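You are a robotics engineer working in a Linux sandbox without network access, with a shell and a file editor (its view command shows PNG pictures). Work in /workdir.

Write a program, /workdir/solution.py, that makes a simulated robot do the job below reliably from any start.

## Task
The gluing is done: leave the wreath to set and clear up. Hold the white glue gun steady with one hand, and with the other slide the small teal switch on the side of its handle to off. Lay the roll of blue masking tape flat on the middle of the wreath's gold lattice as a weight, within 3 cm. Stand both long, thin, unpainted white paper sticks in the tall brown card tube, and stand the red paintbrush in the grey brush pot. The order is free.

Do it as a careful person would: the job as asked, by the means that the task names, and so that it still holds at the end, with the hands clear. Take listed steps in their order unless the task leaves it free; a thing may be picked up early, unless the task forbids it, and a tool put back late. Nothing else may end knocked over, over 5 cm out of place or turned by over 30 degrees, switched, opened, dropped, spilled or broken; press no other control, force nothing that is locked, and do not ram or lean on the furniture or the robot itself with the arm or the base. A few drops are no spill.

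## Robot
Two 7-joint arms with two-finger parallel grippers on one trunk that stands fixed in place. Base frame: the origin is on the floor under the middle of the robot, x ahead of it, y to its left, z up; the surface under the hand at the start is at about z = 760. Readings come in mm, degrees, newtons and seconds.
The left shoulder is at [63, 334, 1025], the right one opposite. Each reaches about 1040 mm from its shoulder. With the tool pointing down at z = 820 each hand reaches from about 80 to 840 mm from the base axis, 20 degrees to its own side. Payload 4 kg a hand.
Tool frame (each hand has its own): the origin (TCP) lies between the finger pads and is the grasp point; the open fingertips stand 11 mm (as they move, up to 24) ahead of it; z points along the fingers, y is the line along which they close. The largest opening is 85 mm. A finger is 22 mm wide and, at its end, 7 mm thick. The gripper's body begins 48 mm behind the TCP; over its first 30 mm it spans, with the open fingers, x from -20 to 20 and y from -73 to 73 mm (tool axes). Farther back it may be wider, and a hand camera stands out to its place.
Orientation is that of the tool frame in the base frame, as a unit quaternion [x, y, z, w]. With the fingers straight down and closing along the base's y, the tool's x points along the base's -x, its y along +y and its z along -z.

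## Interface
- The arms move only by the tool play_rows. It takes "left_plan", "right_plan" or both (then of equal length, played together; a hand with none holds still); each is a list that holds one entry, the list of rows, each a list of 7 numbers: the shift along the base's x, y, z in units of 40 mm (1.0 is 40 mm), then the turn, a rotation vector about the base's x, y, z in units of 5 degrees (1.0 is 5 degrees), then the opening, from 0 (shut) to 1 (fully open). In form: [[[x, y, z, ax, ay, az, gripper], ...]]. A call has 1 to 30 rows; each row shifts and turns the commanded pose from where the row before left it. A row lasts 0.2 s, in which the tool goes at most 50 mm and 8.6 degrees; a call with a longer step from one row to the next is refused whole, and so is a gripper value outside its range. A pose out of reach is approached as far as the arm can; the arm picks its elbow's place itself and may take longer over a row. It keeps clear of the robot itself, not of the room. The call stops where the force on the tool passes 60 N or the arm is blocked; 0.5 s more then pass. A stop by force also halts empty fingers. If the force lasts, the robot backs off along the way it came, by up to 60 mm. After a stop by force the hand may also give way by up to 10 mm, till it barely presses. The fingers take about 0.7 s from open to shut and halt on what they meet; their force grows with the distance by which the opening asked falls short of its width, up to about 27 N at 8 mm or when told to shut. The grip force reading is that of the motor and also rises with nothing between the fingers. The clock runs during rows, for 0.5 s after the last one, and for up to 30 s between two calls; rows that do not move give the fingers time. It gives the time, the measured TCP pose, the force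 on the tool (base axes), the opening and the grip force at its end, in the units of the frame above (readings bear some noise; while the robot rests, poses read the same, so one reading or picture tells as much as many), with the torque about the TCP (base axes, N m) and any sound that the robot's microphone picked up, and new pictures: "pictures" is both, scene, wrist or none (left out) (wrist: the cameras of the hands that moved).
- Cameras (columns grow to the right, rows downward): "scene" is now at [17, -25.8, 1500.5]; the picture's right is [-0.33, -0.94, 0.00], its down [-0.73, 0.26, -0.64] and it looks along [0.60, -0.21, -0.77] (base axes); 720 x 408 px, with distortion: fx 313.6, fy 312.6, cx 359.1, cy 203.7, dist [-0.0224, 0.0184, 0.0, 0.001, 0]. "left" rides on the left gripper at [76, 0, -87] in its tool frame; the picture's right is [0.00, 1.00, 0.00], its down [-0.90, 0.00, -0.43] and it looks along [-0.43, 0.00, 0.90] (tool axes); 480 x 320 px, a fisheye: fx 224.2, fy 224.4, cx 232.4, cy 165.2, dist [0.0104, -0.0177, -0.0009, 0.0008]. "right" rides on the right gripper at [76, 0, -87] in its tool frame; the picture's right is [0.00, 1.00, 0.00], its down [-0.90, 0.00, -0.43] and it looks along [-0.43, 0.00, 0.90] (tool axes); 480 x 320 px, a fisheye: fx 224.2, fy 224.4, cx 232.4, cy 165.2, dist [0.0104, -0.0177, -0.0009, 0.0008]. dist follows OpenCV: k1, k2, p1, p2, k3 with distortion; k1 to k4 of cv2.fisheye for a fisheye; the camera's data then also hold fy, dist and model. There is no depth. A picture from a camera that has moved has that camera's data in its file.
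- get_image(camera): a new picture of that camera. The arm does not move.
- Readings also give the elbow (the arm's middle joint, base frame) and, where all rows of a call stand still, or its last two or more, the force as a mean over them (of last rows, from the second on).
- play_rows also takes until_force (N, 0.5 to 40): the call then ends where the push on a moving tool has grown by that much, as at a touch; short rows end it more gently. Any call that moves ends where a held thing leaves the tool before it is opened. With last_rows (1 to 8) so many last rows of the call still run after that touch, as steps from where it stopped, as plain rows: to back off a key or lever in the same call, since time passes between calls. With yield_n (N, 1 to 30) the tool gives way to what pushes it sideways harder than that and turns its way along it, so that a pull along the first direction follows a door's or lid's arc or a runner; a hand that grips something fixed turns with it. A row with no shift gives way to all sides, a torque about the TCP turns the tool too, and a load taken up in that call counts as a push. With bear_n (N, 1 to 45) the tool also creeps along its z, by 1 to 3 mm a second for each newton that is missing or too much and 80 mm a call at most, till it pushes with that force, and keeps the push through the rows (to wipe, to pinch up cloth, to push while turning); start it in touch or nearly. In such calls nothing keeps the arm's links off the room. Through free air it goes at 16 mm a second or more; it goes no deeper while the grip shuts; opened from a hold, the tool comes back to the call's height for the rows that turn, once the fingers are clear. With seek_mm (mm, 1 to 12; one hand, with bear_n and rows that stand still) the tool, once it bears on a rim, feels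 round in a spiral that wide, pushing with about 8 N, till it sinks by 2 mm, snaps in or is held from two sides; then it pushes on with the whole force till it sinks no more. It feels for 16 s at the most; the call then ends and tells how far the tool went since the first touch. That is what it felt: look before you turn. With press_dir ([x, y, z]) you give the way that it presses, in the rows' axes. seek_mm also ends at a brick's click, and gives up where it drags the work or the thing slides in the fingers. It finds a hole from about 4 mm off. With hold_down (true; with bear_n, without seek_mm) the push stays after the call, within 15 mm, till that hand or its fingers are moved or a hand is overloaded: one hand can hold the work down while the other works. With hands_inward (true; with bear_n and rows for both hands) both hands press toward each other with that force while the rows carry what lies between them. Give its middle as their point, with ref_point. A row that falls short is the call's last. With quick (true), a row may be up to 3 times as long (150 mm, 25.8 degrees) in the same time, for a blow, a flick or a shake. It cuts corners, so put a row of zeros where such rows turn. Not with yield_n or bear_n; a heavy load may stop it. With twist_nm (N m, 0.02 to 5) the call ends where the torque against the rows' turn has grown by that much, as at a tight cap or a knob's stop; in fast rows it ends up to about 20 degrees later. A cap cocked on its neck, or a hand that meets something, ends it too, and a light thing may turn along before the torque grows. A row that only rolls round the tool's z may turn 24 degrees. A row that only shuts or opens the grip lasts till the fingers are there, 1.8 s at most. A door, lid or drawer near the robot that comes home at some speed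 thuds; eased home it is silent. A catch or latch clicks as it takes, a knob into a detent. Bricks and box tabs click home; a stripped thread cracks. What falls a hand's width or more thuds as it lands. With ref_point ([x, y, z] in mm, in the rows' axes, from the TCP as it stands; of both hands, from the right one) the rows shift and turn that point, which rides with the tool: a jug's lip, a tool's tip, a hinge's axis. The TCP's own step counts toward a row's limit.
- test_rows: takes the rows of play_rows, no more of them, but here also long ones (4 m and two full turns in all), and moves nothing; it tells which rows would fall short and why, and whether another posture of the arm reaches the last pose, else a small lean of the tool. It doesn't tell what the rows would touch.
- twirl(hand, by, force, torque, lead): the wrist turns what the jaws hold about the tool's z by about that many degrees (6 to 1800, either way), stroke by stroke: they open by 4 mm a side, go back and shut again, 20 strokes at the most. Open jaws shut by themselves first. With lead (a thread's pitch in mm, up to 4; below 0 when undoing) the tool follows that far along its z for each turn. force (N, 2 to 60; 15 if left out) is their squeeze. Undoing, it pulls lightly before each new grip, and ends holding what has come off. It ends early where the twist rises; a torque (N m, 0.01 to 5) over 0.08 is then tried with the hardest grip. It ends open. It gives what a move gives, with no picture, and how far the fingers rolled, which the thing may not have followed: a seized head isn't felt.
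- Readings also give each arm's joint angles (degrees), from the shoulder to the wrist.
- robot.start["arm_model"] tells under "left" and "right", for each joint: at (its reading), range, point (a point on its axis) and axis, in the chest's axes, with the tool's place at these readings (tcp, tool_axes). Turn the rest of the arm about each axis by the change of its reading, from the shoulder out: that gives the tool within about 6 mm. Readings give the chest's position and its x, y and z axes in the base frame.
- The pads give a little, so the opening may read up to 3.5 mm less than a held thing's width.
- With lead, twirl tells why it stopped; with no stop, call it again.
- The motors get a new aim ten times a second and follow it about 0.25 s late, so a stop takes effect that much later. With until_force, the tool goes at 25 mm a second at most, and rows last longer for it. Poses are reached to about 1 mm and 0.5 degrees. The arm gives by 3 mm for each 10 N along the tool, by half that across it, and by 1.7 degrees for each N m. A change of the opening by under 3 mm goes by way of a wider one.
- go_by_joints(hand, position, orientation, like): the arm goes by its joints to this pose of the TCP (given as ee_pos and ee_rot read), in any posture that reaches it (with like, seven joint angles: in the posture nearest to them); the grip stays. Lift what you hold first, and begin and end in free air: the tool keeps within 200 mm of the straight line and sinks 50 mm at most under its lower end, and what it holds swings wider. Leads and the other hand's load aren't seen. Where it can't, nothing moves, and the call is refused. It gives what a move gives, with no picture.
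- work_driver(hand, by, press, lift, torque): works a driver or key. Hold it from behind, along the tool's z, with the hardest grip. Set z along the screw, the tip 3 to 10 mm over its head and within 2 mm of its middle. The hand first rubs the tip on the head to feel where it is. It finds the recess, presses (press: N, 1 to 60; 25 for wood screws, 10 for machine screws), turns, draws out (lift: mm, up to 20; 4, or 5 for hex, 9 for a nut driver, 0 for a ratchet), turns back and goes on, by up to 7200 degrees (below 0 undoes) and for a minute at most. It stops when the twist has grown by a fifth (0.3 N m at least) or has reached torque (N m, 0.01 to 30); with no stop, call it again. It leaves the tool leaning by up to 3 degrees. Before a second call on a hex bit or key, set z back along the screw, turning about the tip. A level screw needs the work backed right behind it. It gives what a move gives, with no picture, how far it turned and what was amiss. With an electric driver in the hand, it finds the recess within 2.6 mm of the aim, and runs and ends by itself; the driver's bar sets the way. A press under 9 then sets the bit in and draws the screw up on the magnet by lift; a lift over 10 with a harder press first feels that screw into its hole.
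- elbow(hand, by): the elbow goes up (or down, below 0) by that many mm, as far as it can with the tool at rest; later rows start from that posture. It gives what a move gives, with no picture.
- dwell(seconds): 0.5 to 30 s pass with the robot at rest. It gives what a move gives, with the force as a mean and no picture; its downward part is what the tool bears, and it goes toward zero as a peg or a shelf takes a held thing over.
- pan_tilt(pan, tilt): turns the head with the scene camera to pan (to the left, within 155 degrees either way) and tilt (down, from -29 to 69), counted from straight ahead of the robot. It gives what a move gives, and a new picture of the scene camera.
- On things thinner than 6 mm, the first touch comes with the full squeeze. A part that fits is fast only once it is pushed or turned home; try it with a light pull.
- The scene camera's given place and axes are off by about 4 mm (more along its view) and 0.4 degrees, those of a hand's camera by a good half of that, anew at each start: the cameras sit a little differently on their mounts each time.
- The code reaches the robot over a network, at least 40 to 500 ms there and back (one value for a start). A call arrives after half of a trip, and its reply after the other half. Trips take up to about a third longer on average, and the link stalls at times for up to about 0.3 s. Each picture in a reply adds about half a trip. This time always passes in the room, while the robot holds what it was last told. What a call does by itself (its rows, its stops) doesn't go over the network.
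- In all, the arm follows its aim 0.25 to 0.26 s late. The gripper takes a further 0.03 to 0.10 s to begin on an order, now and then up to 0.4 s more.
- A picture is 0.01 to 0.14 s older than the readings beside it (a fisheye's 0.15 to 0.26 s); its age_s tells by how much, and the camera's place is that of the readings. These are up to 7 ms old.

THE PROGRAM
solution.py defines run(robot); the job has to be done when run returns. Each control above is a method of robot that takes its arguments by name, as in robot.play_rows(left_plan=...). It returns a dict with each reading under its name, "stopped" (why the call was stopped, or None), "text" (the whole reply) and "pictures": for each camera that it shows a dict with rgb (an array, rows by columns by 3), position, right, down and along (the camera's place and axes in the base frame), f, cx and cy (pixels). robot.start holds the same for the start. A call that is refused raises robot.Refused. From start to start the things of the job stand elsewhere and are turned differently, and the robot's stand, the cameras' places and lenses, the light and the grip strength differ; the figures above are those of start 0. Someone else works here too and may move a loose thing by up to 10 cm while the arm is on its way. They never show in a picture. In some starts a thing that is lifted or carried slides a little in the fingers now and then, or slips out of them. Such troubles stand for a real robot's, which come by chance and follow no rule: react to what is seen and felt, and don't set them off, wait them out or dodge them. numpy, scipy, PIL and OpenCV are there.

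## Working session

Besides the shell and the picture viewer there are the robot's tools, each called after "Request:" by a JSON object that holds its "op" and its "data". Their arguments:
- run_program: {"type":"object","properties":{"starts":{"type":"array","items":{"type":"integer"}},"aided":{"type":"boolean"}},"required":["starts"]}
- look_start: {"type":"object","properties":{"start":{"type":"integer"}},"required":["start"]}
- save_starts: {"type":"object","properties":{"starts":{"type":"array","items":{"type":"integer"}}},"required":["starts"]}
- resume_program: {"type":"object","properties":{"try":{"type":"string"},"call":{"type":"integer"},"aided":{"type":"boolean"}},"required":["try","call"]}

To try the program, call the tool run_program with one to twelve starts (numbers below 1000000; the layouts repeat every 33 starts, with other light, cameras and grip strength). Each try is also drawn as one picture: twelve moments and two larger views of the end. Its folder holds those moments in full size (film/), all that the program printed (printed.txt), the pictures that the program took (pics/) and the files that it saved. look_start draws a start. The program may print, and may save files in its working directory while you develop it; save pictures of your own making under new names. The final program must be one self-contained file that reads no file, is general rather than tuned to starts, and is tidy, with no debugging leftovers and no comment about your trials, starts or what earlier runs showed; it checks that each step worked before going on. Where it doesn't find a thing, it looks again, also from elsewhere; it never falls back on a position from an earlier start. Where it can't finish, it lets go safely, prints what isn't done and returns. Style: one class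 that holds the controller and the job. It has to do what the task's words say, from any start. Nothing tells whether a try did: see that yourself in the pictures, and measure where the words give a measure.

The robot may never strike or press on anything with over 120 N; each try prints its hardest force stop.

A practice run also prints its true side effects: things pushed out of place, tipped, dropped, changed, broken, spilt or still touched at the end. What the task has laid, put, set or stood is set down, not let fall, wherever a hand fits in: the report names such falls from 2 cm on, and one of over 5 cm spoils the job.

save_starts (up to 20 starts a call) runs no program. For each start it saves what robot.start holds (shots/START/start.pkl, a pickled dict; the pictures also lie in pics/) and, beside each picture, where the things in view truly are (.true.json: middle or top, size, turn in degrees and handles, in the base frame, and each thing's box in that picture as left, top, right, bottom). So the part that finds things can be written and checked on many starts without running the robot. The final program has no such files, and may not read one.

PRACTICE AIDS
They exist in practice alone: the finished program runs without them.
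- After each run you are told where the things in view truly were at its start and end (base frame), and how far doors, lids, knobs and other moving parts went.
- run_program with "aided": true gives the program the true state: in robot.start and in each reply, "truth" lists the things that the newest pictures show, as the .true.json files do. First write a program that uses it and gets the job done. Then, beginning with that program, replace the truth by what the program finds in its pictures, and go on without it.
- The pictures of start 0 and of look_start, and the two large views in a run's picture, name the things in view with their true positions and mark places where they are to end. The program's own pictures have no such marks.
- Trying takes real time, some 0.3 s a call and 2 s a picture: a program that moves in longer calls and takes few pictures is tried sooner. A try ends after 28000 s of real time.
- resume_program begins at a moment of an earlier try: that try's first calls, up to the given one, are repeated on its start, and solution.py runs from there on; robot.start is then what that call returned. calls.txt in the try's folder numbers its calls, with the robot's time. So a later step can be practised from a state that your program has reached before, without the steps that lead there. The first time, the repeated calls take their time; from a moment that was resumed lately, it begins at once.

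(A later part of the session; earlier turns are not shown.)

View /workdir/v/t.png

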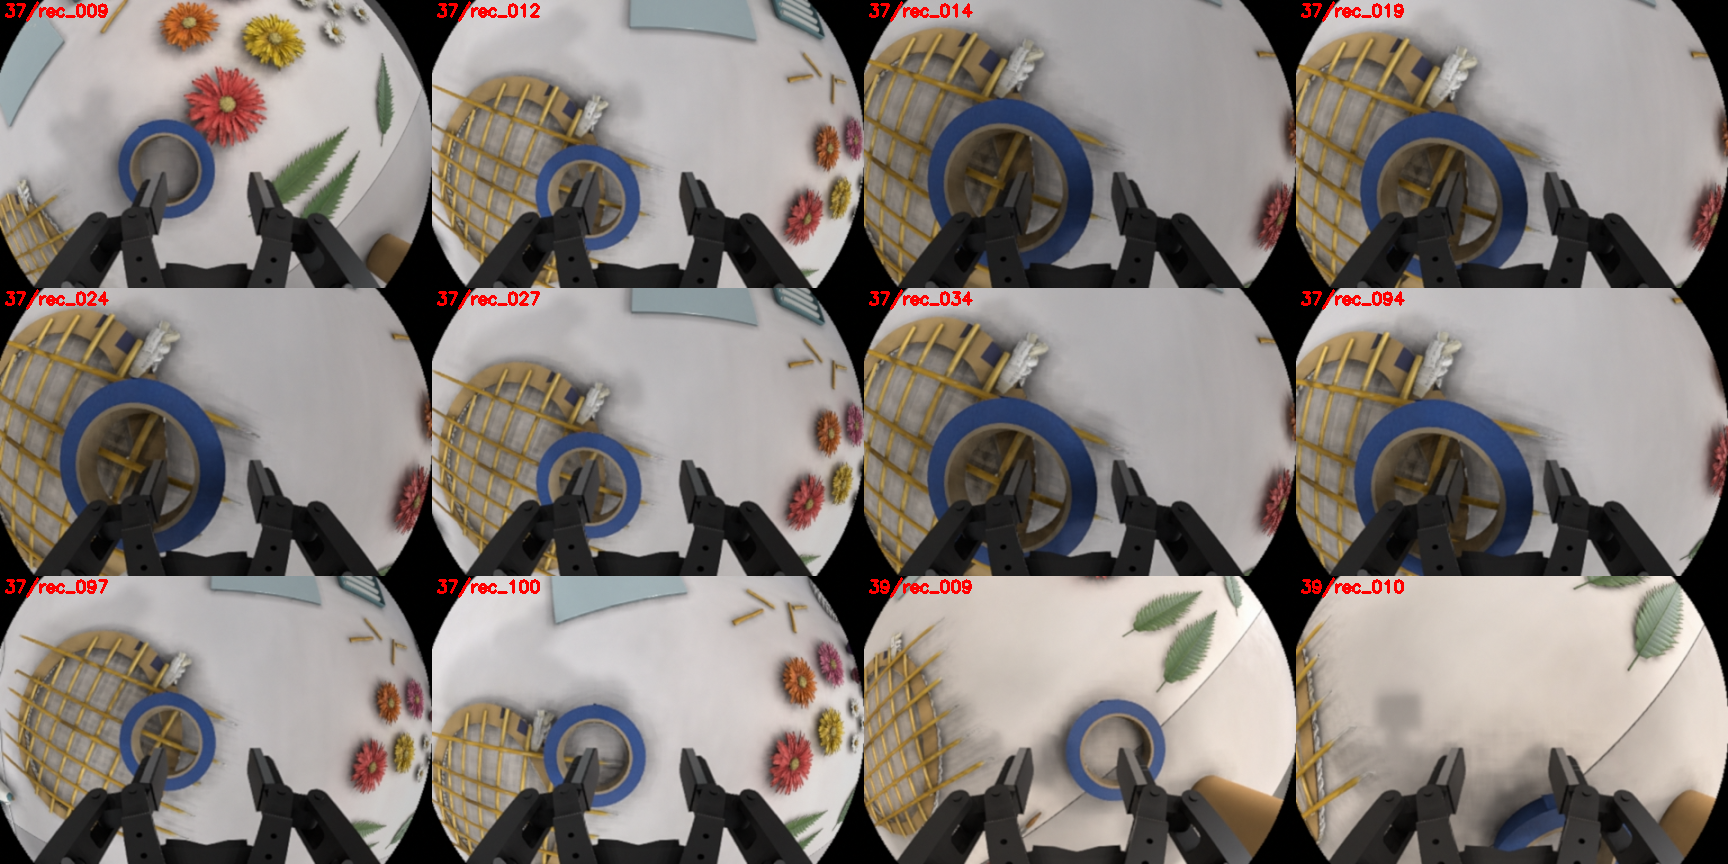

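```bash
cd /workdir && wc -l src/* dev.py && cat mk.sh && cat src/a_head.py src/b_geom.py src/bb_shapes.py
```

```text
   65 src/a_head.py
  119 src/b_geom.py
   73 src/bb_shapes.py
  157 src/c_vision.py
  176 src/cc_find.py
  249 src/d_ctrl.py
  348 src/e_job.py
   55 dev.py
 1242 total
#!/bin/bash
cd /workdir; cat $(ls src/[a-y]*_*.py | LC_ALL=C sort) dev.py $1 > solution.py; python3 -m py_compile solution.py
"""Clear up after gluing a wreath: switch the glue gun off, weight the lattice with the tape,
stand the red brush in its pot and the two paper sticks in the card tube.

Lengths are in mm and angles in degrees, in the robot's base frame. A pose is a pair of a position
and a matrix whose columns are the tool's axes.
"""
import functools
import itertools

import cv2
import numpy as np
from scipy import ndimage
from scipy.sparse import csgraph
from scipy.spatial import distance
from scipy.spatial.transform import Rotation

HANDS = ("left", "right")
UP = np.array([0.0, 0.0, 1.0])
LEVEL = np.eye(3)[:2]
TABLE = 760.0

# The arms and hands.
UPPER_ARM, FOREARM, WRIST_TO_TCP = 421.0, 314.4, 309.5
FULL_OPENING, EMPTY = 85.0, 1.5         # fingers that are closer than EMPTY hold nothing
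FINGERTIP = 24.0                      # how far the shut fingertips stand ahead of the TCP
FINGER_WIDTH = 22.0
HAND_CAMERA = np.array([76.0, 0.0, -87.0])
LINK_BALLS = [(1, 3, 7, 54.0), (3, 5, 6, 52.0), (5, 6, 3, 48.0)]    # joint, joint, balls, radius
HAND_BALLS = np.array([                                             # x, y, z, radius in the tool frame
    [0, 0, -108, 44], [0, 20, -66, 24], [0, -20, -66, 24], [78, 0, -92, 24], [-46, 0, -92, 31],
    [55, 25, -155, 30], [55, -25, -155, 30]], float)
NO_BALLS = np.empty((0, 4))
JOINT_MARGIN = 6.0

LEG_LIMITS = np.array([35, 30, 45, 35, 60, 45, 100.0])               # the most a joint turns in one leg
TRAVEL_GAP = 35.0
SIDE_LIMIT, FRONT_LIMIT, CEILING = 950.0, 1050.0, 1620.0
JARS = np.array([770.0, 440.0, TABLE + 190])           # the corner of the room that jars and bottles take up
HEAD = np.array([0.0, 0.0, 1500.0])
TRUNK_BALLS = np.array([[0, 0, z, 60] for z in range(760, 1440, 50)] + [[*HEAD, 140]], float)

# The things of the job.
SWITCH_TOP = TABLE + 34.5
SWITCH_TRAVEL = 7.0
HANDLE_GRIP = np.array([-71.0, 16.0, TABLE + 23])     # from the switch, in the gun's frame
HANDLE_BEARING = -13.0                                # up the handle, in the gun's frame
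TRIGGER = np.array([[15, -25], [-15, -13], [-38, -18], [-38, -30], [-10, -32], [8, -45], [15, -45]], float)
TRIGGER_TOP, TRIGGER_DEPTH = TABLE + 24, 12.0
CONE, LAMP = np.array([32.0, -119.0, TABLE + 22]), np.array([38.0, -20.0, TABLE + 39])
NOZZLE = np.array([[32.0, -98.0, TABLE + 19], [31.0, -122.0, TABLE + 19]])
TAPE_OUTER, TAPE_INNER, TAPE_HEIGHT = 56.0, 38.0, 25.0
LATTICE_TOP, WREATH_RADIUS = TABLE + 28, 158.5
HOLDER_RADIUS = 40.0
HOLDER_HEIGHT = {"tube": 220.0, "pot": 98.0}
ROD_DEPTH = 20.5                                      # how far ahead of the TCP a held rod lies
# held: from the foot to the grip; foot, lean: how far behind the holder's middle it is set, and how steeply;
# clear: the least score of a sure match from close by
RODS = {
    "brush": {"count": 1, "length": 225.0, "radius": 4.5, "held": 150.0, "holder": "pot",
              "foot": 18.0, "lean": 21.0, "clear": 0.9},
    "stick": {"count": 2, "length": 408.0, "radius": 3.0, "held": 325.0, "holder": "tube",
              "foot": 14.0, "lean": 7.5, "clear": 0.35},
}
TINTS = {"tan": (0.16, -0.33), "blue": (-0.25, 0.36), "teal": (-0.26, 0.02), "red": (0.42, -0.02)}   # log r/g, log b/g
REACH = ((150.0, 1100.0), (-820.0, 820.0))

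# ---------------------------------------------------------------- geometry

def unit(vector):
    return vector / np.linalg.norm(vector, axis=-1, keepdims=True)


def heading(angle):
    """The level unit vector at this angle from the base's x."""
    return np.array([np.cos(np.radians(angle)), np.sin(np.radians(angle)), 0.0])


def bearing(vector):
    return np.degrees(np.arctan2(vector[1], vector[0]))


def turn(axis, angle):
    return Rotation.from_rotvec(np.radians(angle) * np.asarray(axis, float)).as_matrix()


def at_height(point, z):
    return np.array([point[0], point[1], z], float)


def tool_axes(camera_side, lean=0.0):
    """Fingers down, the hand camera toward camera_side; then the fingers lean toward that side."""
    x = heading(camera_side)
    y = np.cross(-UP, x)
    return turn(y, lean) @ np.column_stack([x, y, -UP])


def shifted(pose, shift):
    return pose[0] + shift, pose[1]


def finger_balls(opening):
    """Balls over both fingers and their links, which draw back as they open."""
    share = opening / FULL_OPENING
    tip, half = FINGERTIP - 13 * share ** 3, opening / 2
    joint, knuckle = np.array([half + 20, tip - 51]), np.array([51 + 7 * share, -63 - 24 * share])
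    outline = [(half + 2, tip - 11, 13), (half + 7, tip - 32, 15), (*joint, 16), (*(joint + knuckle) / 2, 16),
               (*knuckle, 16)]
    return np.array([[0, side * y, z, radius] for side in (1, -1) for y, z, radius in outline])


def hand_balls(opening):
    return np.vstack([HAND_BALLS, finger_balls(opening)])


def rod_balls(start, end, radius):
    count = int(np.linalg.norm(end - start) / radius) + 2
    return np.column_stack([np.linspace(start, end, count), np.full(count, radius)])


def cross_matrix(v):
    return np.array([[0, -v[2], v[1]], [v[2], 0, -v[0]], [-v[1], v[0], 0]])


def forward(arm, joints):
    """For rows of joint angles: each joint's point and axis, the TCP and the tool's axes."""
    joints = np.atleast_2d(joints)
    spin = np.tile(np.eye(3), (len(joints), 1, 1))
    shift = np.tile(arm["chest"], (len(joints), 1))
    points, axes = [], []
    for point, axis, angle in zip(arm["point"], unit(arm["axis"]), np.radians(joints - arm["at"]).T):
        points.append(spin @ point + shift)
        axes.append(spin @ axis)
        k = cross_matrix(axis)
        spin = spin @ (np.eye(3) + np.sin(angle)[:, None, None] * k + (1 - np.cos(angle))[:, None, None] * (k @ k))
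        shift = points[-1] - spin @ point
    return np.stack(points, 1), np.stack(axes, 1), spin @ arm["tcp"] + shift, spin @ arm["tool_axes"].T


def converge(arm, joints, position, axes, rounds=6):
    """Take rows of joint angles to their poses by the least motion; also tells which got there."""
    for done in range(rounds + 1):
        points, hinges, tcp, tool = forward(arm, joints)
        twist = Rotation.from_matrix(axes @ tool.transpose(0, 2, 1)).as_rotvec()
        error = np.hstack([(position - tcp) / 300, twist])
        if done == rounds:
            return joints, np.linalg.norm(error, axis=1) < 0.003
        jacobian = np.concatenate([np.cross(hinges, tcp[:, None] - points) / 300, hinges], 2)
        normal = jacobian.transpose(0, 2, 1) @ jacobian + 1e-3 * np.eye(6)
        step = np.degrees(jacobian @ np.linalg.solve(normal, error[..., None]))[..., 0]
        joints = joints + step / np.maximum(1, np.abs(step).max(1, keepdims=True) / 20)


def postures(arm, pose):
    """Rough joint angles for a pose, for elbows all the way from inward over up to outward."""
    points, hinges, _, straight_tool = (part[0] for part in forward(arm, np.zeros(7)))
    sense = np.sign(hinges.sum(1))
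    span = pose[0] - WRIST_TO_TCP * pose[1][:, 2] - points[1]
    length = np.linalg.norm(span)
    if not 250 < length < UPPER_ARM + FOREARM - 4:
        return np.empty((0, 7))
    along = (UPPER_ARM ** 2 - FOREARM ** 2 + length ** 2) / (2 * length)
    side = unit(np.cross(span, UP))
    swivel = np.radians(np.arange(-82.0, 83.0, 15.0))[:, None]
    out = np.cos(swivel) * unit(np.cross(side, span)) + np.sin(swivel) * side
    elbow = along * unit(span) + np.sqrt(UPPER_ARM ** 2 - along ** 2) * out
    upper, fore = unit(elbow), unit(span - elbow)
    hinge = unit(np.cross(upper, fore))
    upper_frame, fore_frame = (np.stack([np.cross(hinge, link), hinge, link], 2) for link in (upper, fore))
    wrist = fore_frame.transpose(0, 2, 1) @ pose[1] @ straight_tool.T
    joints = np.column_stack([Rotation.from_matrix(upper_frame).as_euler("ZYZ", degrees=True),
                              np.degrees(np.arccos((upper * fore).sum(1))),
                              Rotation.from_matrix(wrist).as_euler("ZYZ", degrees=True)])
    flipped = joints * [1, 1, 1, 1, 1, -1, 1] + [0, 0, 0, 0, 180, 0, 180]
    return (np.vstack([joints, flipped]) * sense + 180) % 360 - 180


def arm_balls(arm, joints, carried):
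    """Balls that cover the arm's links, then those carried in the tool frame: centres and radii."""
    points, _, tcp, tool = forward(arm, joints)
    centres = [np.linspace(points[:, a], points[:, b], count + 1, axis=1)[:, 1:] for a, b, count, _ in LINK_BALLS]
    centres.append(tcp[:, None] + carried[:, :3] @ tool.transpose(0, 2, 1))
    radii = [np.full(count, radius) for _, _, count, radius in LINK_BALLS] + [carried[:, 3]]
    return np.concatenate(centres, 1), np.concatenate(radii)



def on_gun(gun, spot):
    """A spot given in the gun's frame: from the switch toward the barrel, away from the nozzle, and its z."""
    return at_height(gun["switch"], 0) + turn(UP, gun["angle"]) @ spot


def handle_path(gun, flip, lean, roll):
    """The way to a grip on the end of the gun's handle, leaning and rolled away from the other hand."""
    up_handle = gun["angle"] + HANDLE_BEARING
    axes = turn(heading(up_handle), -roll) @ tool_axes(up_handle + 180 * flip, -lean if flip else lean)
    tips_below = np.abs(axes[2]) @ [FINGER_WIDTH / 2, 26, FINGERTIP - 1]
    grip = at_height(on_gun(gun, HANDLE_GRIP), TABLE + 3 + tips_below)
    return [(grip - back * axes[:, 2], axes) for back in (110, 50, 0)]


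def switch_path(gun, skew, lean):
    """The way of the shut fingertips' lower edge to just above the handle, and on over the switch."""
    axes = tool_axes(gun["angle"] + 90 - skew, lean)
    return [(on_gun(gun, [0, along, SWITCH_TOP + 6]) - axes @ [-FINGER_WIDTH / 2, 0, FINGERTIP + back], axes)
            for along, back in ((-10, 65), (-10, 0), (8, 0))]


def tape_pinch(centre, facing, lean, side):
    """The pose that pinches the wall of the roll lying on centre, on its left (side 1) or right (-1)."""
    axes = tool_axes(facing, lean)
    wall = (TAPE_OUTER + TAPE_INNER) / 2 - 2
    lowest_edge = centre + 5 * UP + side * wall * heading(facing + 90) + (lean - 38) / 2.5 * heading(facing)
    return lowest_edge - axes @ [-FINGER_WIDTH / 2, 0, FINGERTIP], axes


def pick_path(kind, rod):
    """The way down to a lying rod (foot, top), with the hand camera toward its top."""
    along = unit(rod[1] - rod[0])
    grip = at_height(rod[1] - (RODS[kind]["length"] - RODS[kind]["held"]) * along, TABLE + FINGERTIP)
    return [(grip + rise * UP, tool_axes(bearing(along))) for rise in (120, 60, 0)]


def stand_path(kind, centre, facing, swing, others):
    """The way of a held rod into its holder, ending with the hand drawn back.

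    swing is the angle by which it has turned in the fingers.
    The rod goes in upright, beside any that is there already, and is then leaned away from the hand.
    """
    spec, depth = RODS[kind], HOLDER_HEIGHT[RODS[kind]["holder"]]
    if others:
        aside = heading(others[0] + 90)
        entry = centre + 12 * aside * (-1 if aside @ heading(facing) > 0 else 1)
        foot, last_lean = entry, spec["lean"] / 2
    else:
        entry, foot, last_lean = centre, centre - spec["foot"] * heading(facing), spec["lean"]
    path = []
    for spot, rise, lean in ((entry, depth + 45, 0), (entry, depth - 35, 0), (entry, 45, 0),
                             (foot, 30, last_lean), (foot, 0, last_lean)):
        along_rod = tool_axes(facing, 90 - lean)[:, 0]
        axes = tool_axes(facing, 90 - lean + swing)
        path.append((spot + rise * UP + spec["held"] * along_rod - ROD_DEPTH * axes[:, 2], axes))
    return path + [shifted(path[-1], 25 * UP - 70 * heading(facing))]


def resting_rod(kind, centre, facing):
    """Both ends of the part of a rod that stands out of its holder, leaning toward facing."""
    spec = RODS[kind]
    foot = centre - (spec["foot"] + 6) * heading(facing)
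    rim = centre + (HOLDER_RADIUS - 6) * heading(facing) + HOLDER_HEIGHT[spec["holder"]] * UP
    return rim, foot + spec["length"] * unit(rim - foot)



def held_rod(kind, swing):
    """Balls round a held rod, in the tool frame."""
    spec, along = RODS[kind], turn([0, 1, 0], -swing)[:, 0]
    return rod_balls(*(ROD_DEPTH * UP + end * along for end in (-spec["held"], spec["length"] - spec["held"])), 12)
```

```bash
cd /workdir && cat src/d_ctrl.py
```

```text
class WreathJob:
    """The controller of both arms and the head, and the job that they do."""

    def __init__(self, robot):
        self.robot = robot
        self.state = dict(robot.start)
        chest = np.array(self.state["chest position"], float)
        self.arms = {hand: {"chest": chest, **{key: np.array(value, float) for key, value in model.items()}}
                     for hand, model in self.state["arm_model"].items()}
        self.opening = {hand: FULL_OPENING for hand in HANDS}
        self.load = {hand: NO_BALLS for hand in HANDS}             # balls round what a hand holds
        self.taken_at = {}                                         # hand: the pose in which it took its load
        self.resting = set()                                       # the hands that are out of the way
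        self.random = np.random.default_rng(0)
        self.floor = TABLE + 220                                   # until the table has been looked at
        self.overview = self.table = None                          # the newest picture of the table, its bounds
        self.nozzle = NO_BALLS                                     # balls round the hot end of the gun
        self.holders = {}                                          # tube, pot: where it stands
        self.leaning = {kind: [] for kind in RODS}                 # for each rod let go in its holder, its facing
        self.standing = {kind: 0 for kind in RODS}                 # how many were then seen to stand in it

    # ------------------------------------------------------------ controller

    def call(self, control, **arguments):
        reply = getattr(self.robot, control)(**arguments)
        self.state.update(reply)
        return reply

    def pose(self, hand):
        return (np.array(self.state[hand + "_ee_pos"], float),
                Rotation.from_quat(self.state[hand + "_ee_rot"]).as_matrix())

    def joints(self, hand):
        return np.array(self.state[hand + "_joint angles"], float)

    def width(self, hand):
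        return self.state[hand + "_gripper_width"]

    def play(self, hand, shift=(0, 0, 0), spin=(0, 0, 0), speed=150.0, rows=1, **options):
        """Shift and turn the tool evenly, at this speed in mm/s. Tells why it stopped, or None."""
        shift, spin = np.asarray(shift, float), np.asarray(spin, float)
        rows = max(rows, int(np.ceil(max(np.linalg.norm(shift) / (0.2 * speed), np.linalg.norm(spin) / 5))))
        row = [*map(float, shift / rows / 40), *map(float, spin / rows / 5), self.opening[hand] / FULL_OPENING]
        for first in range(0, rows, 30):
            reply = self.call("play_rows", **{hand + "_plan": [[row] * min(30, rows - first)]}, **options)
            if reply["stopped"]:
                return reply["stopped"]
        return None

    def move(self, hand, pose, **options):
        """Go straight to a pose. Tells why the tool stopped, or None."""
        position, axes = self.pose(hand)
        spin = Rotation.from_matrix(pose[1] @ axes.T).as_rotvec(degrees=True)
        return self.play(hand, pose[0] - position, spin, **options)

    def grip(self, hand, opening):
        """Set the fingers and give them time; tells the width that they came to."""
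        self.opening[hand] = opening
        self.play(hand, rows=3)
        return self.width(hand)

    def photo(self, camera):
        if camera != "scene":
            self.call("dwell", seconds=0.5)
        return read_colours(self.call("get_image", camera=camera)["pictures"][camera])

    def head_photo(self, target):
        offset = target - HEAD
        tilt = np.degrees(np.arctan2(-offset[2], np.hypot(*offset[:2])))
        self.call("pan_tilt", pan=float(bearing(offset)), tilt=float(np.clip(tilt, -25, 68)))
        return self.photo("scene")

    # ------------------------------------------------------------ planning

    def carried(self, hand):
        return np.vstack([hand_balls(self.opening[hand]), self.load[hand]])

    def gaps(self, hand, centres, radii, ignore=None, other_joints=None):
        """How far these balls are from the tall things, the nozzle, the trunk and the other arm."""
        other = HANDS[hand == "left"]
        other_joints = self.joints(other) if other_joints is None else other_joints
        other_centres, other_radii = arm_balls(self.arms[other], other_joints, self.carried(other))
        rods = [rod_balls(*resting_rod(kind, self.holders[RODS[kind]["holder"]], facing), 20)
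                for kind, facings in self.leaning.items() for facing in facings]
        fixed = np.vstack([TRUNK_BALLS, self.nozzle, np.column_stack([other_centres[0], other_radii]), *rods])
        points = centres.reshape(-1, 3)
        nearest = (distance.cdist(points, fixed[:, :3]) - fixed[:, 3]).min(1)
        for holder, centre in self.holders.items():
            if holder != ignore:
                aside = np.linalg.norm(points[:, :2] - centre[:2], axis=1) - HOLDER_RADIUS
                above = points[:, 2] - centre[2] - HOLDER_HEIGHT[holder]
                nearest = np.minimum(nearest, np.hypot(np.maximum(aside, 0), np.maximum(above, 0)) - 3)
        return nearest.reshape(len(centres), -1) - radii

    def link_clearance(self, hand, joints):
        return self.gaps(hand, *arm_balls(self.arms[hand], joints, NO_BALLS)).min(1)

    def clearance(self, hand, joints, carried=None, floor=None, **scene):
        """For rows of joint angles, the least gap of the arm and what it carries to anything else."""
        carried = self.carried(hand) if carried is None else carried
        centres, radii = arm_balls(self.arms[hand], joints, carried)
        x, y, z = np.moveaxis(centres, -1, 0)
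        bounds = [z - (self.floor if floor is None else floor), CEILING - z, SIDE_LIMIT - np.abs(y), FRONT_LIMIT - x,
                  ((centres - JARS) * [-1, -1, 1]).max(2)]
        outer = np.minimum(self.gaps(hand, centres, radii, **scene), np.min(bounds, 0) - radii).min(1)
        own, tool = slice(0, LINK_BALLS[0][2] + 2), slice(-len(carried), None)
        apart = np.linalg.norm(centres[:, own, None] - centres[:, None, tool], axis=3)
        return np.minimum(outer, (apart - radii[own, None] - radii[tool]).min((1, 2)))

    def joint_room(self, hand, joints):
        low, high = self.arms[hand]["range"].T
        return np.minimum(joints - low, high - joints).min(1)

    def elbow_is_high(self, hand, joints):
        """Whether the elbow is as high as the arm wants it: it won't take postures with a lower one."""
        heights = forward(self.arms[hand], joints)[0][..., 2]
        return heights[:, 3] > np.minimum(heights[:, 5] - 20, 1335)

    def hidden_share(self, hand, joints, spots):
        """For rows of joint angles, the share of these spots that the arm hides from the head camera."""
        centres, radii = arm_balls(self.arms[hand], joints, HAND_BALLS)
        rays, offsets = spots - HEAD, centres - HEAD
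        along = np.clip(offsets @ rays.T / (rays ** 2).sum(1), 0, 1)
        misses = np.linalg.norm(offsets[:, :, None] - along[..., None] * rays, axis=3)
        return (misses < radii[:, None] + 25).any(1).mean(1)

    def best_posture(self, hand, paths, penalties=None, start=None, watch=None, **scene):
        """Choose among tool paths (lists of poses, as many in each) and the postures to begin them in.

        Gives the cost, the path's index and the first and last joint angles, or None. The spots in watch
        should stay in the head camera's view at the first pose.
        """
        arm = self.arms[hand]
        seeds = [postures(arm, path[0]) for path in paths]
        owner = np.repeat(np.arange(len(paths)), [len(seed) for seed in seeds])
        joints = first = np.vstack(seeds)
        room, gap = np.full((2, len(joints)), np.inf)
        for stage in range(len(paths[0])):
            if not len(joints):
                return None
            position, axes = (np.array([path[stage][part] for path in paths])[owner] for part in (0, 1))
            joints, reached = converge(arm, joints, position, axes)
            first = first if stage else joints
            room = np.minimum(room, self.joint_room(hand, joints))
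            gap = np.minimum(gap, self.clearance(hand, joints, **scene))
            keep = reached & (room > JOINT_MARGIN) & (gap > 0) & self.elbow_is_high(hand, first)
            joints, first, owner, room, gap = joints[keep], first[keep], owner[keep], room[keep], gap[keep]
        if not len(joints):
            return None
        travel = np.linalg.norm(first - (self.joints(hand) if start is None else start), axis=1)
        cost = travel / 130 + np.abs(joints - first).max(1) / 60
        cost += 3 * np.exp(-(room - JOINT_MARGIN) / 10) + 4 * np.exp(-gap / 20) + 6 * np.exp(-gap / 6)
        cost += 2 * np.exp(-np.abs(first[:, 5]) / 12) + 1.5 * (first[:, 5] < 0)     # a straight or flipped wrist
        cost += 2 * np.exp(-(self.link_clearance(hand, first) - 30) / 35)
        if penalties is not None:
            cost += np.asarray(penalties)[owner]
        if watch is not None:
            cost += 12 * self.hidden_share(hand, first, watch)
        best = np.argmin(cost)
        return cost[best], owner[best], first[best], joints[best]

    def route(self, hand, goal):
        """Joint angles to pass on a clear way to the goal: the shortest through a net of random postures."""
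        ends = np.array([self.joints(hand), goal])
        end_gaps = self.clearance(hand, ends)
        low, high = self.arms[hand]["range"].T

        @functools.cache
        def clear(a, b):
            joints = np.linspace(net[a], net[b], int(np.abs(net[b] - net[a]).max() / 3) + 2)
            needed = end_gaps - 4 + 0.7 * distance.cdist(joints, ends, "chebyshev")     # less near a tight end
            return np.all(self.clearance(hand, joints) > np.minimum(TRAVEL_GAP, needed.min(1)))

        for spread in (14, 25, 40, 55):
            vias = ends[0] + self.random.uniform(-0.1, 1.1, (600, 1)) * (goal - ends[0])
            vias = np.clip(vias + self.random.normal(0, spread, vias.shape), low + JOINT_MARGIN, high - JOINT_MARGIN)
            free = (self.clearance(hand, vias) > TRAVEL_GAP + 5) & self.elbow_is_high(hand, vias)
            net = np.vstack([ends, vias[free][:120]])
            lengths = distance.cdist(net, net) ** 1.4
            lengths[0, 1] = lengths[1, 0] = 1
            clear.cache_clear()
            for _ in range(300):
                onward = csgraph.dijkstra(lengths, indices=1, return_predecessors=True)[1]
                way = [0]
                while onward[way[-1]] >= 0:
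                    way.append(onward[way[-1]])
                blocked = [(a, b) for a, b in zip(way, way[1:]) if not clear(a, b)]
                if way[-1] == 1 and not blocked:
                    corners = [0]
                    while corners[-1] != 1:
                        corners.append(next(b for b in reversed(way) if clear(corners[-1], b)))
                    return list(net[corners[1:]])
                for a, b in blocked:
                    lengths[a, b] = lengths[b, a] = np.inf
        raise RuntimeError(f"no clear way for the {hand} arm")

    def travel(self, hand, goal):
        """Take the arm through free air to these joint angles, in short legs."""
        self.resting.discard(hand)
        corners = self.route(hand, goal)
        for _ in range(40):
            way = corners[0] - self.joints(hand)
            legs = int(np.max(np.abs(way) / LEG_LIMITS)) + 1
            joints = self.joints(hand) + way / legs
            _, _, tcp, tool = forward(self.arms[hand], [joints, joints - 0.6 * way / legs])
            try:
                reply = self.call("go_by_joints", hand=hand, position=tcp[0].tolist(), like=joints.tolist(),
                                  orientation=Rotation.from_matrix(tool[0]).as_quat().tolist())
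            except self.robot.Refused:                             # go a part of the leg in a straight line
                self.glide(hand, (tcp[1], tool[1]))
                corners = self.route(hand, goal)
                continue
            if reply["stopped"]:
                raise RuntimeError(f"the {hand} arm was stopped: {reply['stopped']}")
            if legs == 1:
                corners.pop(0)
            if not corners:
                return
            if np.abs(self.joints(hand) - joints).max() > 12:
                corners = self.route(hand, goal)
        raise RuntimeError(f"the {hand} arm doesn't get where it should")

    def reach(self, hand, paths, penalties=None, **scene):
        """Travel to the beginning of the best of these tool paths, and tell which that is."""
        choice = self.best_posture(hand, paths, penalties, **scene)
        if choice is None:
            raise RuntimeError(f"the {hand} arm has no posture for its next step")
        self.travel(hand, choice[2])
        return choice[1]

    def rest(self):
        """Hold the hands high and to their sides, out of the head camera's view of the table."""
        for hand, side in sorted(zip(HANDS, (1, -1)), key=lambda entry: entry[0] == "left"):
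            if hand not in self.resting:
                self.reach(hand, [[(np.array([420.0, side * 620.0, 1270.0]), tool_axes(camera_side, lean))]
                                  for camera_side in range(0, 360, 45) for lean in (-20, 0, 20)])
                self.resting.add(hand)

    def touch(self, hand, shift, force=2.0, speed=15.0):
        """Go on by this shift until something is felt; tells whether it was."""
        return self.play(hand, shift, speed=speed, until_force=force) is not None

    def glide(self, hand, pose, **options):
        """Go straight to a pose, where nothing should be in the way."""
        stopped = self.move(hand, pose, **options)
        if stopped:
            raise RuntimeError(f"the {hand} hand was stopped: {stopped}")
```

```bash
cd /workdir && cat src/e_job.py
```

```text
    # ------------------------------------------------------------ looking

    def views(self):
        """Pictures of the table: the overview first, then with the head turned, then from the hands."""
        yield self.overview
        for y in (-380.0, 380.0):
            yield self.head_photo(np.array([520.0, y, TABLE]))
        for hand, y in (("right", -300.0), ("right", -40.0), ("left", 300.0), ("right", -560.0)):
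            self.reach(hand, [[(np.array([500.0, y, z]), tool_axes(side, lean))]
                              for z in (1100.0, 1250.0) for side, lean in ((0, 35), (180, 10))], [0, 1, 2, 3])
            picture = self.photo(hand)
            self.rest()
            yield picture

    def look_for(self, name, finder, *hints):
        for picture in self.views():
            found = finder(picture, *hints)
            if found is not None:
                return found
        raise RuntimeError(f"no {name} is to be seen")

    def close_look(self, hand, name, finder, *hints):
        for _ in range(2):
            found = finder(self.photo(hand), *hints)
            if found is not None:
                return found
        raise RuntimeError(f"the {name} isn't where it was")

    def survey(self):
        """Look at the whole table with the hands out of the way, and note where the tall things stand."""
        self.rest()
        self.overview = self.head_photo(np.array([560.0, 0.0, TABLE]))
        self.table = find_table(self.overview)
        for holder in HOLDER_HEIGHT:
            self.note_holder(holder, self.look_for(holder, find_holder, holder))
        self.floor = TABLE + 25

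    def note_holder(self, holder, centre, tolerance=16.0):
        """Take a holder to be where it is now seen, if that is a new place; tells whether it is."""
        is_new = centre is not None and np.linalg.norm(centre - self.holders.get(holder, np.inf)) > tolerance
        if is_new:
            self.holders[holder] = centre
        return is_new

    def mouth(self, kind):
        holder = RODS[kind]["holder"]
        return self.holders[holder] + HOLDER_HEIGHT[holder] * UP

    # ------------------------------------------------------------ the glue gun

    def switch_off(self):
        self.survey()
        gun = self.look_for("glue gun", find_gun)
        self.nozzle = rod_balls(*(on_gun(gun, spot) for spot in NOZZLE), 9)
        self.grip("left", 60)
        self.grip("right", 0)
        self.slide_switch(self.hold_gun(gun))
        self.let_go()

    def plan_switch(self, gun, **scene):
        """The right hand's best way to the switch: its cost, its skew and lean, and the posture for it."""
        ways = [(skew, lean) for skew in (-16, -8, 0, 8, 15, 22) for lean in (45, 52, 60, 66)]
        choice = self.best_posture("right", [switch_path(gun, *way) for way in ways],
                                   [abs(skew) / 15 + lean / 30 for skew, lean in ways], floor=TABLE, **scene)
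        return choice and (choice[0], ways[choice[1]], choice[2])

    def plan_hold(self, gun):
        """The left hand's best way to the gun's handle among those that leave the right hand room."""
        plans = []
        for lean, roll in ((35, 0), (28, 0), (20, 0), (12, 0), (5, 0), (0, 0), (12, 8), (5, 8), (0, 8), (0, 14)):
            for flip in (0, 1):
                hold = self.best_posture("left", [handle_path(gun, flip, lean, roll)], floor=TABLE - 10)
                slide = hold and self.plan_switch(gun, other_joints=hold[3])
                if slide:
                    plans.append((hold[0] + slide[0] + flip + roll / 12 - lean / 18, (flip, lean, roll)))
        if not plans:
            raise RuntimeError("the hands have no room at the glue gun")
        return min(plans)[1]

    def hold_gun(self, gun):
        """Grip the end of the gun's handle with the left hand; tells where the gun lies."""
        way = self.plan_hold(gun)
        self.reach("left", [handle_path(gun, *way)], floor=TABLE - 10)
        for stage, options in ((1, {}), (2, {"until_force": 5})):
            aim, gun = gun, self.close_look("left", "glue gun", find_gun)
            if np.linalg.norm(gun["switch"] - aim["switch"]) > 35 or heading(gun["angle"] - aim["angle"])[0] < 0.96:
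                raise RuntimeError("the glue gun isn't where it was")
            self.glide("left", handle_path(gun, *way)[stage], **options)
        self.nozzle = rod_balls(*(on_gun(gun, spot) for spot in NOZZLE), 9)
        if not 30 < self.grip("left", 0) < 45:
            raise RuntimeError("the left hand missed the gun's handle")
        return gun

    def slide_switch(self, gun):
        """Push the switch away from the nozzle with the lower edge of the right hand's shut fingertips."""
        plan = self.plan_switch(gun)
        if not plan:
            raise RuntimeError("the right hand has no room at the switch")
        _, way, posture = plan
        self.travel("right", posture)
        to_off = heading(gun["angle"] + 90)
        for stroke in (17, 20, 23, None):
            switch = self.close_look("right", "switch", find_dot, "teal", on_gun(gun, [0, 3, SWITCH_TOP - 1]), 4, 0.9)
            dark_lamp = find_dot(self.photo("right"), "light", on_gun(gun, LAMP), 2.5, -0.3)
            if dark_lamp is not None and (switch - dark_lamp) @ to_off + LAMP[1] > SWITCH_TRAVEL / 2:
                return
            if stroke is None:
                raise RuntimeError("the switch doesn't go to off")
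            clear, over_handle, _ = switch_path({**gun, "switch": switch}, *way)
            self.glide("right", over_handle, speed=80)
            if self.touch("right", -16 * UP, speed=8):
                self.play("right", 1.3 * UP)
                self.touch("right", stroke * to_off, force=5, speed=10)
            self.play("right", 5 * UP - 4 * to_off)
            self.glide("right", clear)

    # ------------------------------------------------------------ the tape

    def weight_lattice(self):
        for _ in range(4):
            self.survey()
            middle = self.look_for("wreath", find_wreath)
            tape = self.look_for("tape", find_tape, None, middle)
            if np.linalg.norm(tape - middle) < 18:
                return
            hand, lean, side = self.plan_tape(tape, middle)
            self.take_tape(hand, tape, lean, side)
            self.lay_tape(hand, middle, lean, side)
        raise RuntimeError("the tape doesn't come to lie on the middle")

    def tape_paths(self, hand, centre, lean, side):
        """Ways down to the roll at this place, from the directions that the arm may take."""
        facing = bearing(centre - self.arms[hand]["point"][1])
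        poses = [tape_pinch(centre, facing + skew, lean, side) for skew in range(-40, 41, 10)]
        return [[shifted(pose, rise * UP) for rise in (95, 45, 0)] for pose in poses]

    def plan_tape(self, tape, middle):
        """The hand, its lean and the side of the roll that suit both taking and laying it."""
        plans, scene = [], {"floor": TABLE - 25, "carried": hand_balls(55)}
        for hand, lean, side in itertools.product(HANDS, (25, 33, 40, 46, 52), (1, -1)):
            take = self.best_posture(hand, self.tape_paths(hand, tape, lean, side), **scene)
            lay = take and self.best_posture(hand, self.tape_paths(hand, middle, lean, side), start=take[2], **scene)
            if lay:
                plans.append((take[0] + lay[0] + lean / 20, hand, lean, side))
        if not plans:
            raise RuntimeError("the tape is out of reach")
        return min(plans)[1:]

    def take_tape(self, hand, tape, lean, side):
        self.grip(hand, 55)
        for _ in range(4):
            self.reach(hand, self.tape_paths(hand, tape, lean, side), floor=TABLE - 25)
            aim, tape = tape, self.close_look(hand, "tape", find_tape, tape)
            if np.linalg.norm(tape - aim) > 30:
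                continue
            pose = tape_pinch(tape, bearing(self.pose(hand)[1][:, 0]), lean, side)
            self.glide(hand, shifted(pose, 35 * UP))
            blocked = self.move(hand, pose, until_force=3)
            aim, tape = tape, self.close_look(hand, "tape", find_tape, tape)
            if not blocked and np.linalg.norm(tape - aim) < 9:
                break
            self.glide(hand, shifted(pose, 95 * UP))
        else:
            raise RuntimeError("the fingers don't get round the tape's wall")
        if not 12 < self.grip(hand, 0) < 32:
            raise RuntimeError("the fingers missed the tape")
        ring = circle(tape[None] + TAPE_HEIGHT / 2 * UP, 42, 8)[0][0]
        self.lift(hand, np.column_stack([(ring - pose[0]) @ pose[1], np.full(len(ring), 22)]))

    def lay_tape(self, hand, middle, lean, side):
        self.reach(hand, self.tape_paths(hand, middle, lean, side), floor=TABLE - 25)
        self.check_load(hand)
        middle = self.close_look(hand, "wreath", find_wreath, middle)
        pose = tape_pinch(middle, bearing(self.pose(hand)[1][:, 0]), lean, side)
        self.glide(hand, shifted(pose, 35 * UP), speed=80)
        if not self.touch(hand, -47 * UP, force=2.5):
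            raise RuntimeError("the tape met no lattice")
        self.release(hand, 50)
        self.glide(hand, shifted(pose, 95 * UP), speed=100)

    # ------------------------------------------------------------ the brush and the sticks

    def stand_rods(self, kind):
        """Stand the rods of this kind in their holder, until all are in it and none is seen lying."""
        for _ in range(RODS[kind]["count"] + 3):
            self.survey()
            hints = kind, self.table, self.mouth(kind) if self.leaning[kind] else None
            missing = RODS[kind]["count"] - self.standing[kind]
            rods = self.look_for(kind, find_rods, *hints) if missing > 0 else find_rods(self.overview, *hints)
            if rods is None:
                return
            hand, rod = self.plan_rod(kind, rods[:max(missing, 1)])
            self.take_rod(hand, kind, rod)
            self.set_rod(hand, kind)
        raise RuntimeError(f"a {kind} doesn't stay in its holder")

    def stand_paths(self, kind, swing):
        """The facings and ways into the holder, and how to judge postures for them."""
        holder, mouth = RODS[kind]["holder"], self.mouth(kind)
        centre, others = self.holders[holder], self.leaning[kind]
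        facings = [facing for facing in range(-180, 180, 15) if abs(heading(facing - bearing(centre))[1]) > 0.5
                   and all(heading(facing - other)[0] > 0.3 for other in others)]
        watch = np.array([centre + 10 * UP, (centre + mouth) / 2, mouth, mouth + 40 * UP,
                          mouth + RODS[kind]["held"] / 2 * UP])
        scene = {"watch": watch, "floor": TABLE, "carried": hand_balls(30), "ignore": holder}
        return facings, [stand_path(kind, centre, facing, swing, others) for facing in facings], scene

    def plan_rod(self, kind, rods):
        """The hand and the rod that go best together; a stick may be stood on either end."""
        plans = []
        _, paths, scene = self.stand_paths(kind, 0.0)
        for hand, rod, order in itertools.product(HANDS, rods, (1, -1) if kind == "stick" else (1,)):
            path = pick_path(kind, rod[::order])
            take = self.best_posture(hand, [path], floor=TABLE - 25, carried=hand_balls(30))
            put = take and self.best_posture(hand, paths, start=take[2], **scene)
            if put:
                crowded = any(np.linalg.norm(np.linspace(*other, 60) - path[-1][0], axis=1).min() < 50
                              for other in rods if other is not rod)
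                plans.append((take[0] + put[0] + 2 * crowded, hand, rod[::order]))
        if not plans:
            raise RuntimeError(f"the {kind} is out of reach")
        return min(plans, key=lambda plan: plan[0])[1:]

    def take_rod(self, hand, kind, rod):
        spec = RODS[kind]
        self.grip(hand, 30)
        for _ in range(4):
            self.reach(hand, [pick_path(kind, rod)], floor=TABLE - 25)
            aim, rod = rod, self.close_look(hand, kind, follow_rod, kind, rod)
            if np.linalg.norm(rod - aim, axis=1).max() < 40:
                break
        else:
            raise RuntimeError(f"the {kind} doesn't stay where it is seen")
        self.glide(hand, shifted(pick_path(kind, rod)[-1], 22 * UP))
        self.touch(hand, -30 * UP)
        self.play(hand, 1.2 * UP)
        if not 2 < self.grip(hand, 0) < 2 * spec["radius"] + 3:
            raise RuntimeError(f"the fingers missed the {kind}")
        self.lift(hand, held_rod(kind, 0.0))
        for shift in (20 * UP + 15 * self.pose(hand)[1][:, 1], None):       # against another ground, if need be
            if -22 < held_top(self.photo(hand), self.pose(hand)) - (spec["length"] - spec["held"]) < 20:
                return
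            if shift is None:
                raise RuntimeError(f"the {kind} is held at the wrong place")
            self.glide(hand, shifted(self.pose(hand), shift))

    def enter_holder(self, hand, kind):
        """Bring the held rod's foot into the mouth, watching both from the head. Tells the facing and the way."""
        holder, swing = RODS[kind]["holder"], 0.0
        for _ in range(5):
            facings, paths, scene = self.stand_paths(kind, swing)
            choice = self.reach(hand, paths, **scene)
            for pose in paths[choice][:2]:
                blocked = self.move(hand, pose, until_force=3)
                self.check_load(hand)
                picture = self.head_photo(self.mouth(kind) + 60 * UP)
                moved = self.note_holder(holder, find_holder(picture, holder, self.holders[holder]))
                seen = held_swing(picture, kind, self.pose(hand))
                swung = seen is not None and np.radians(abs(seen - swing)) * RODS[kind]["held"] > 9
                if swung:
                    swing, self.load[hand] = seen, held_rod(kind, seen)
                if blocked or moved or swung:
                    break
            else:
                return facings[choice], paths[choice]
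            self.glide(hand, paths[choice][0], speed=80)
        raise RuntimeError(f"the {kind} doesn't find the {holder}'s mouth")

    def set_rod(self, hand, kind):
        holder = RODS[kind]["holder"]
        facing, (above, _, deep, leaned, _, _) = self.enter_holder(hand, kind)
        blocked = self.move(hand, deep, until_force=3) or self.move(hand, leaned, until_force=3)
        landed = blocked or self.touch(hand, -60 * UP)
        if self.width(hand) > EMPTY and (not landed or self.pose(hand)[0][2] > deep[0][2] + 15):
            self.glide(hand, deep if not landed else self.pose(hand), speed=60)
            self.glide(hand, above, speed=80)
            raise RuntimeError(f"the {kind} doesn't reach the {holder}'s bottom")
        self.release(hand, 24)
        self.leaning[kind].append(facing)
        position, axes = shifted(self.pose(hand), 25 * UP - 70 * heading(facing))
        self.glide(hand, (position, axes), speed=80)
        self.opening[hand] = 70
        self.glide(hand, (position - 40 * heading(facing), tool_axes(facing, 55)), speed=80)
        picture = self.photo(hand)
        self.note_holder(holder, find_holder(picture, holder, self.holders[holder]), tolerance=0)
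        if not rod_in_mouth(picture, kind, self.mouth(kind)):
            raise RuntimeError(f"the {kind} isn't seen in the {holder}")
        self.standing[kind] += 1

    # ------------------------------------------------------------ holding and letting go

    def lift(self, hand, load):
        self.load[hand], self.taken_at[hand] = load, self.pose(hand)
        self.glide(hand, shifted(self.taken_at[hand], 115 * UP), speed=100)
        self.check_load(hand)

    def check_load(self, hand):
        if self.width(hand) < EMPTY:
            raise RuntimeError(f"the {hand} hand has lost what it held")

    def release(self, hand, opening):
        self.grip(hand, opening)
        self.load[hand] = NO_BALLS

    def put_back(self, hand):
        """Set what the hand carries down where it came from."""
        pose = self.taken_at[hand]
        if np.linalg.norm((self.pose(hand)[0] - pose[0])[:2]) > 30:
            self.play(hand, max(0, TABLE + 140 - self.pose(hand)[0][2]) * UP)
            self.reach(hand, [[shifted(pose, rise * UP) for rise in (115, 60)]], floor=TABLE - 25)
        self.move(hand, shifted(pose, -5 * UP), until_force=2.5)

    def let_go(self):
        """Set down what a hand still carries, and draw both hands clear of the table."""
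        for hand in reversed(HANDS):
            if len(self.load[hand]) and self.width(hand) > EMPTY:
                self.put_back(hand)
            if self.opening[hand] == 0 and self.width(hand) > EMPTY:
                self.grip(hand, min(FULL_OPENING, self.width(hand) + 22))
            self.load[hand] = NO_BALLS
            position, axes = self.pose(hand)
            if position[2] < TABLE + 110:
                self.play(hand, 40 * UP, speed=80)
                self.play(hand, 20 * UP - 65 * axes[:, 2])

    # ------------------------------------------------------------ the job

    def attempt(self, step, *arguments):
        """Do a step, beginning it anew with free hands where it goes wrong; tells whether it is done."""
        for _ in range(6):
            try:
                self.let_go()
                step(*arguments)
                return True
            except (RuntimeError, self.robot.Refused) as trouble:
                print(f"{step.__name__}: {trouble}")
        return False

    def run(self):
        done = {"switch the glue gun off": self.attempt(self.switch_off)}
        self.attempt(self.weight_lattice)
        done["stand the brush in the pot"] = self.attempt(self.stand_rods, "brush")
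        done["stand both sticks in the tube"] = self.attempt(self.stand_rods, "stick")
        done["lay the tape on the lattice"] = self.attempt(self.weight_lattice)     # it has to lie there still
        done["take the hands away"] = self.attempt(self.rest)
        undone = [part for part, is_done in done.items() if not is_done]
        print("Not done: " + "; ".join(undone) if undone else "All done.")
```

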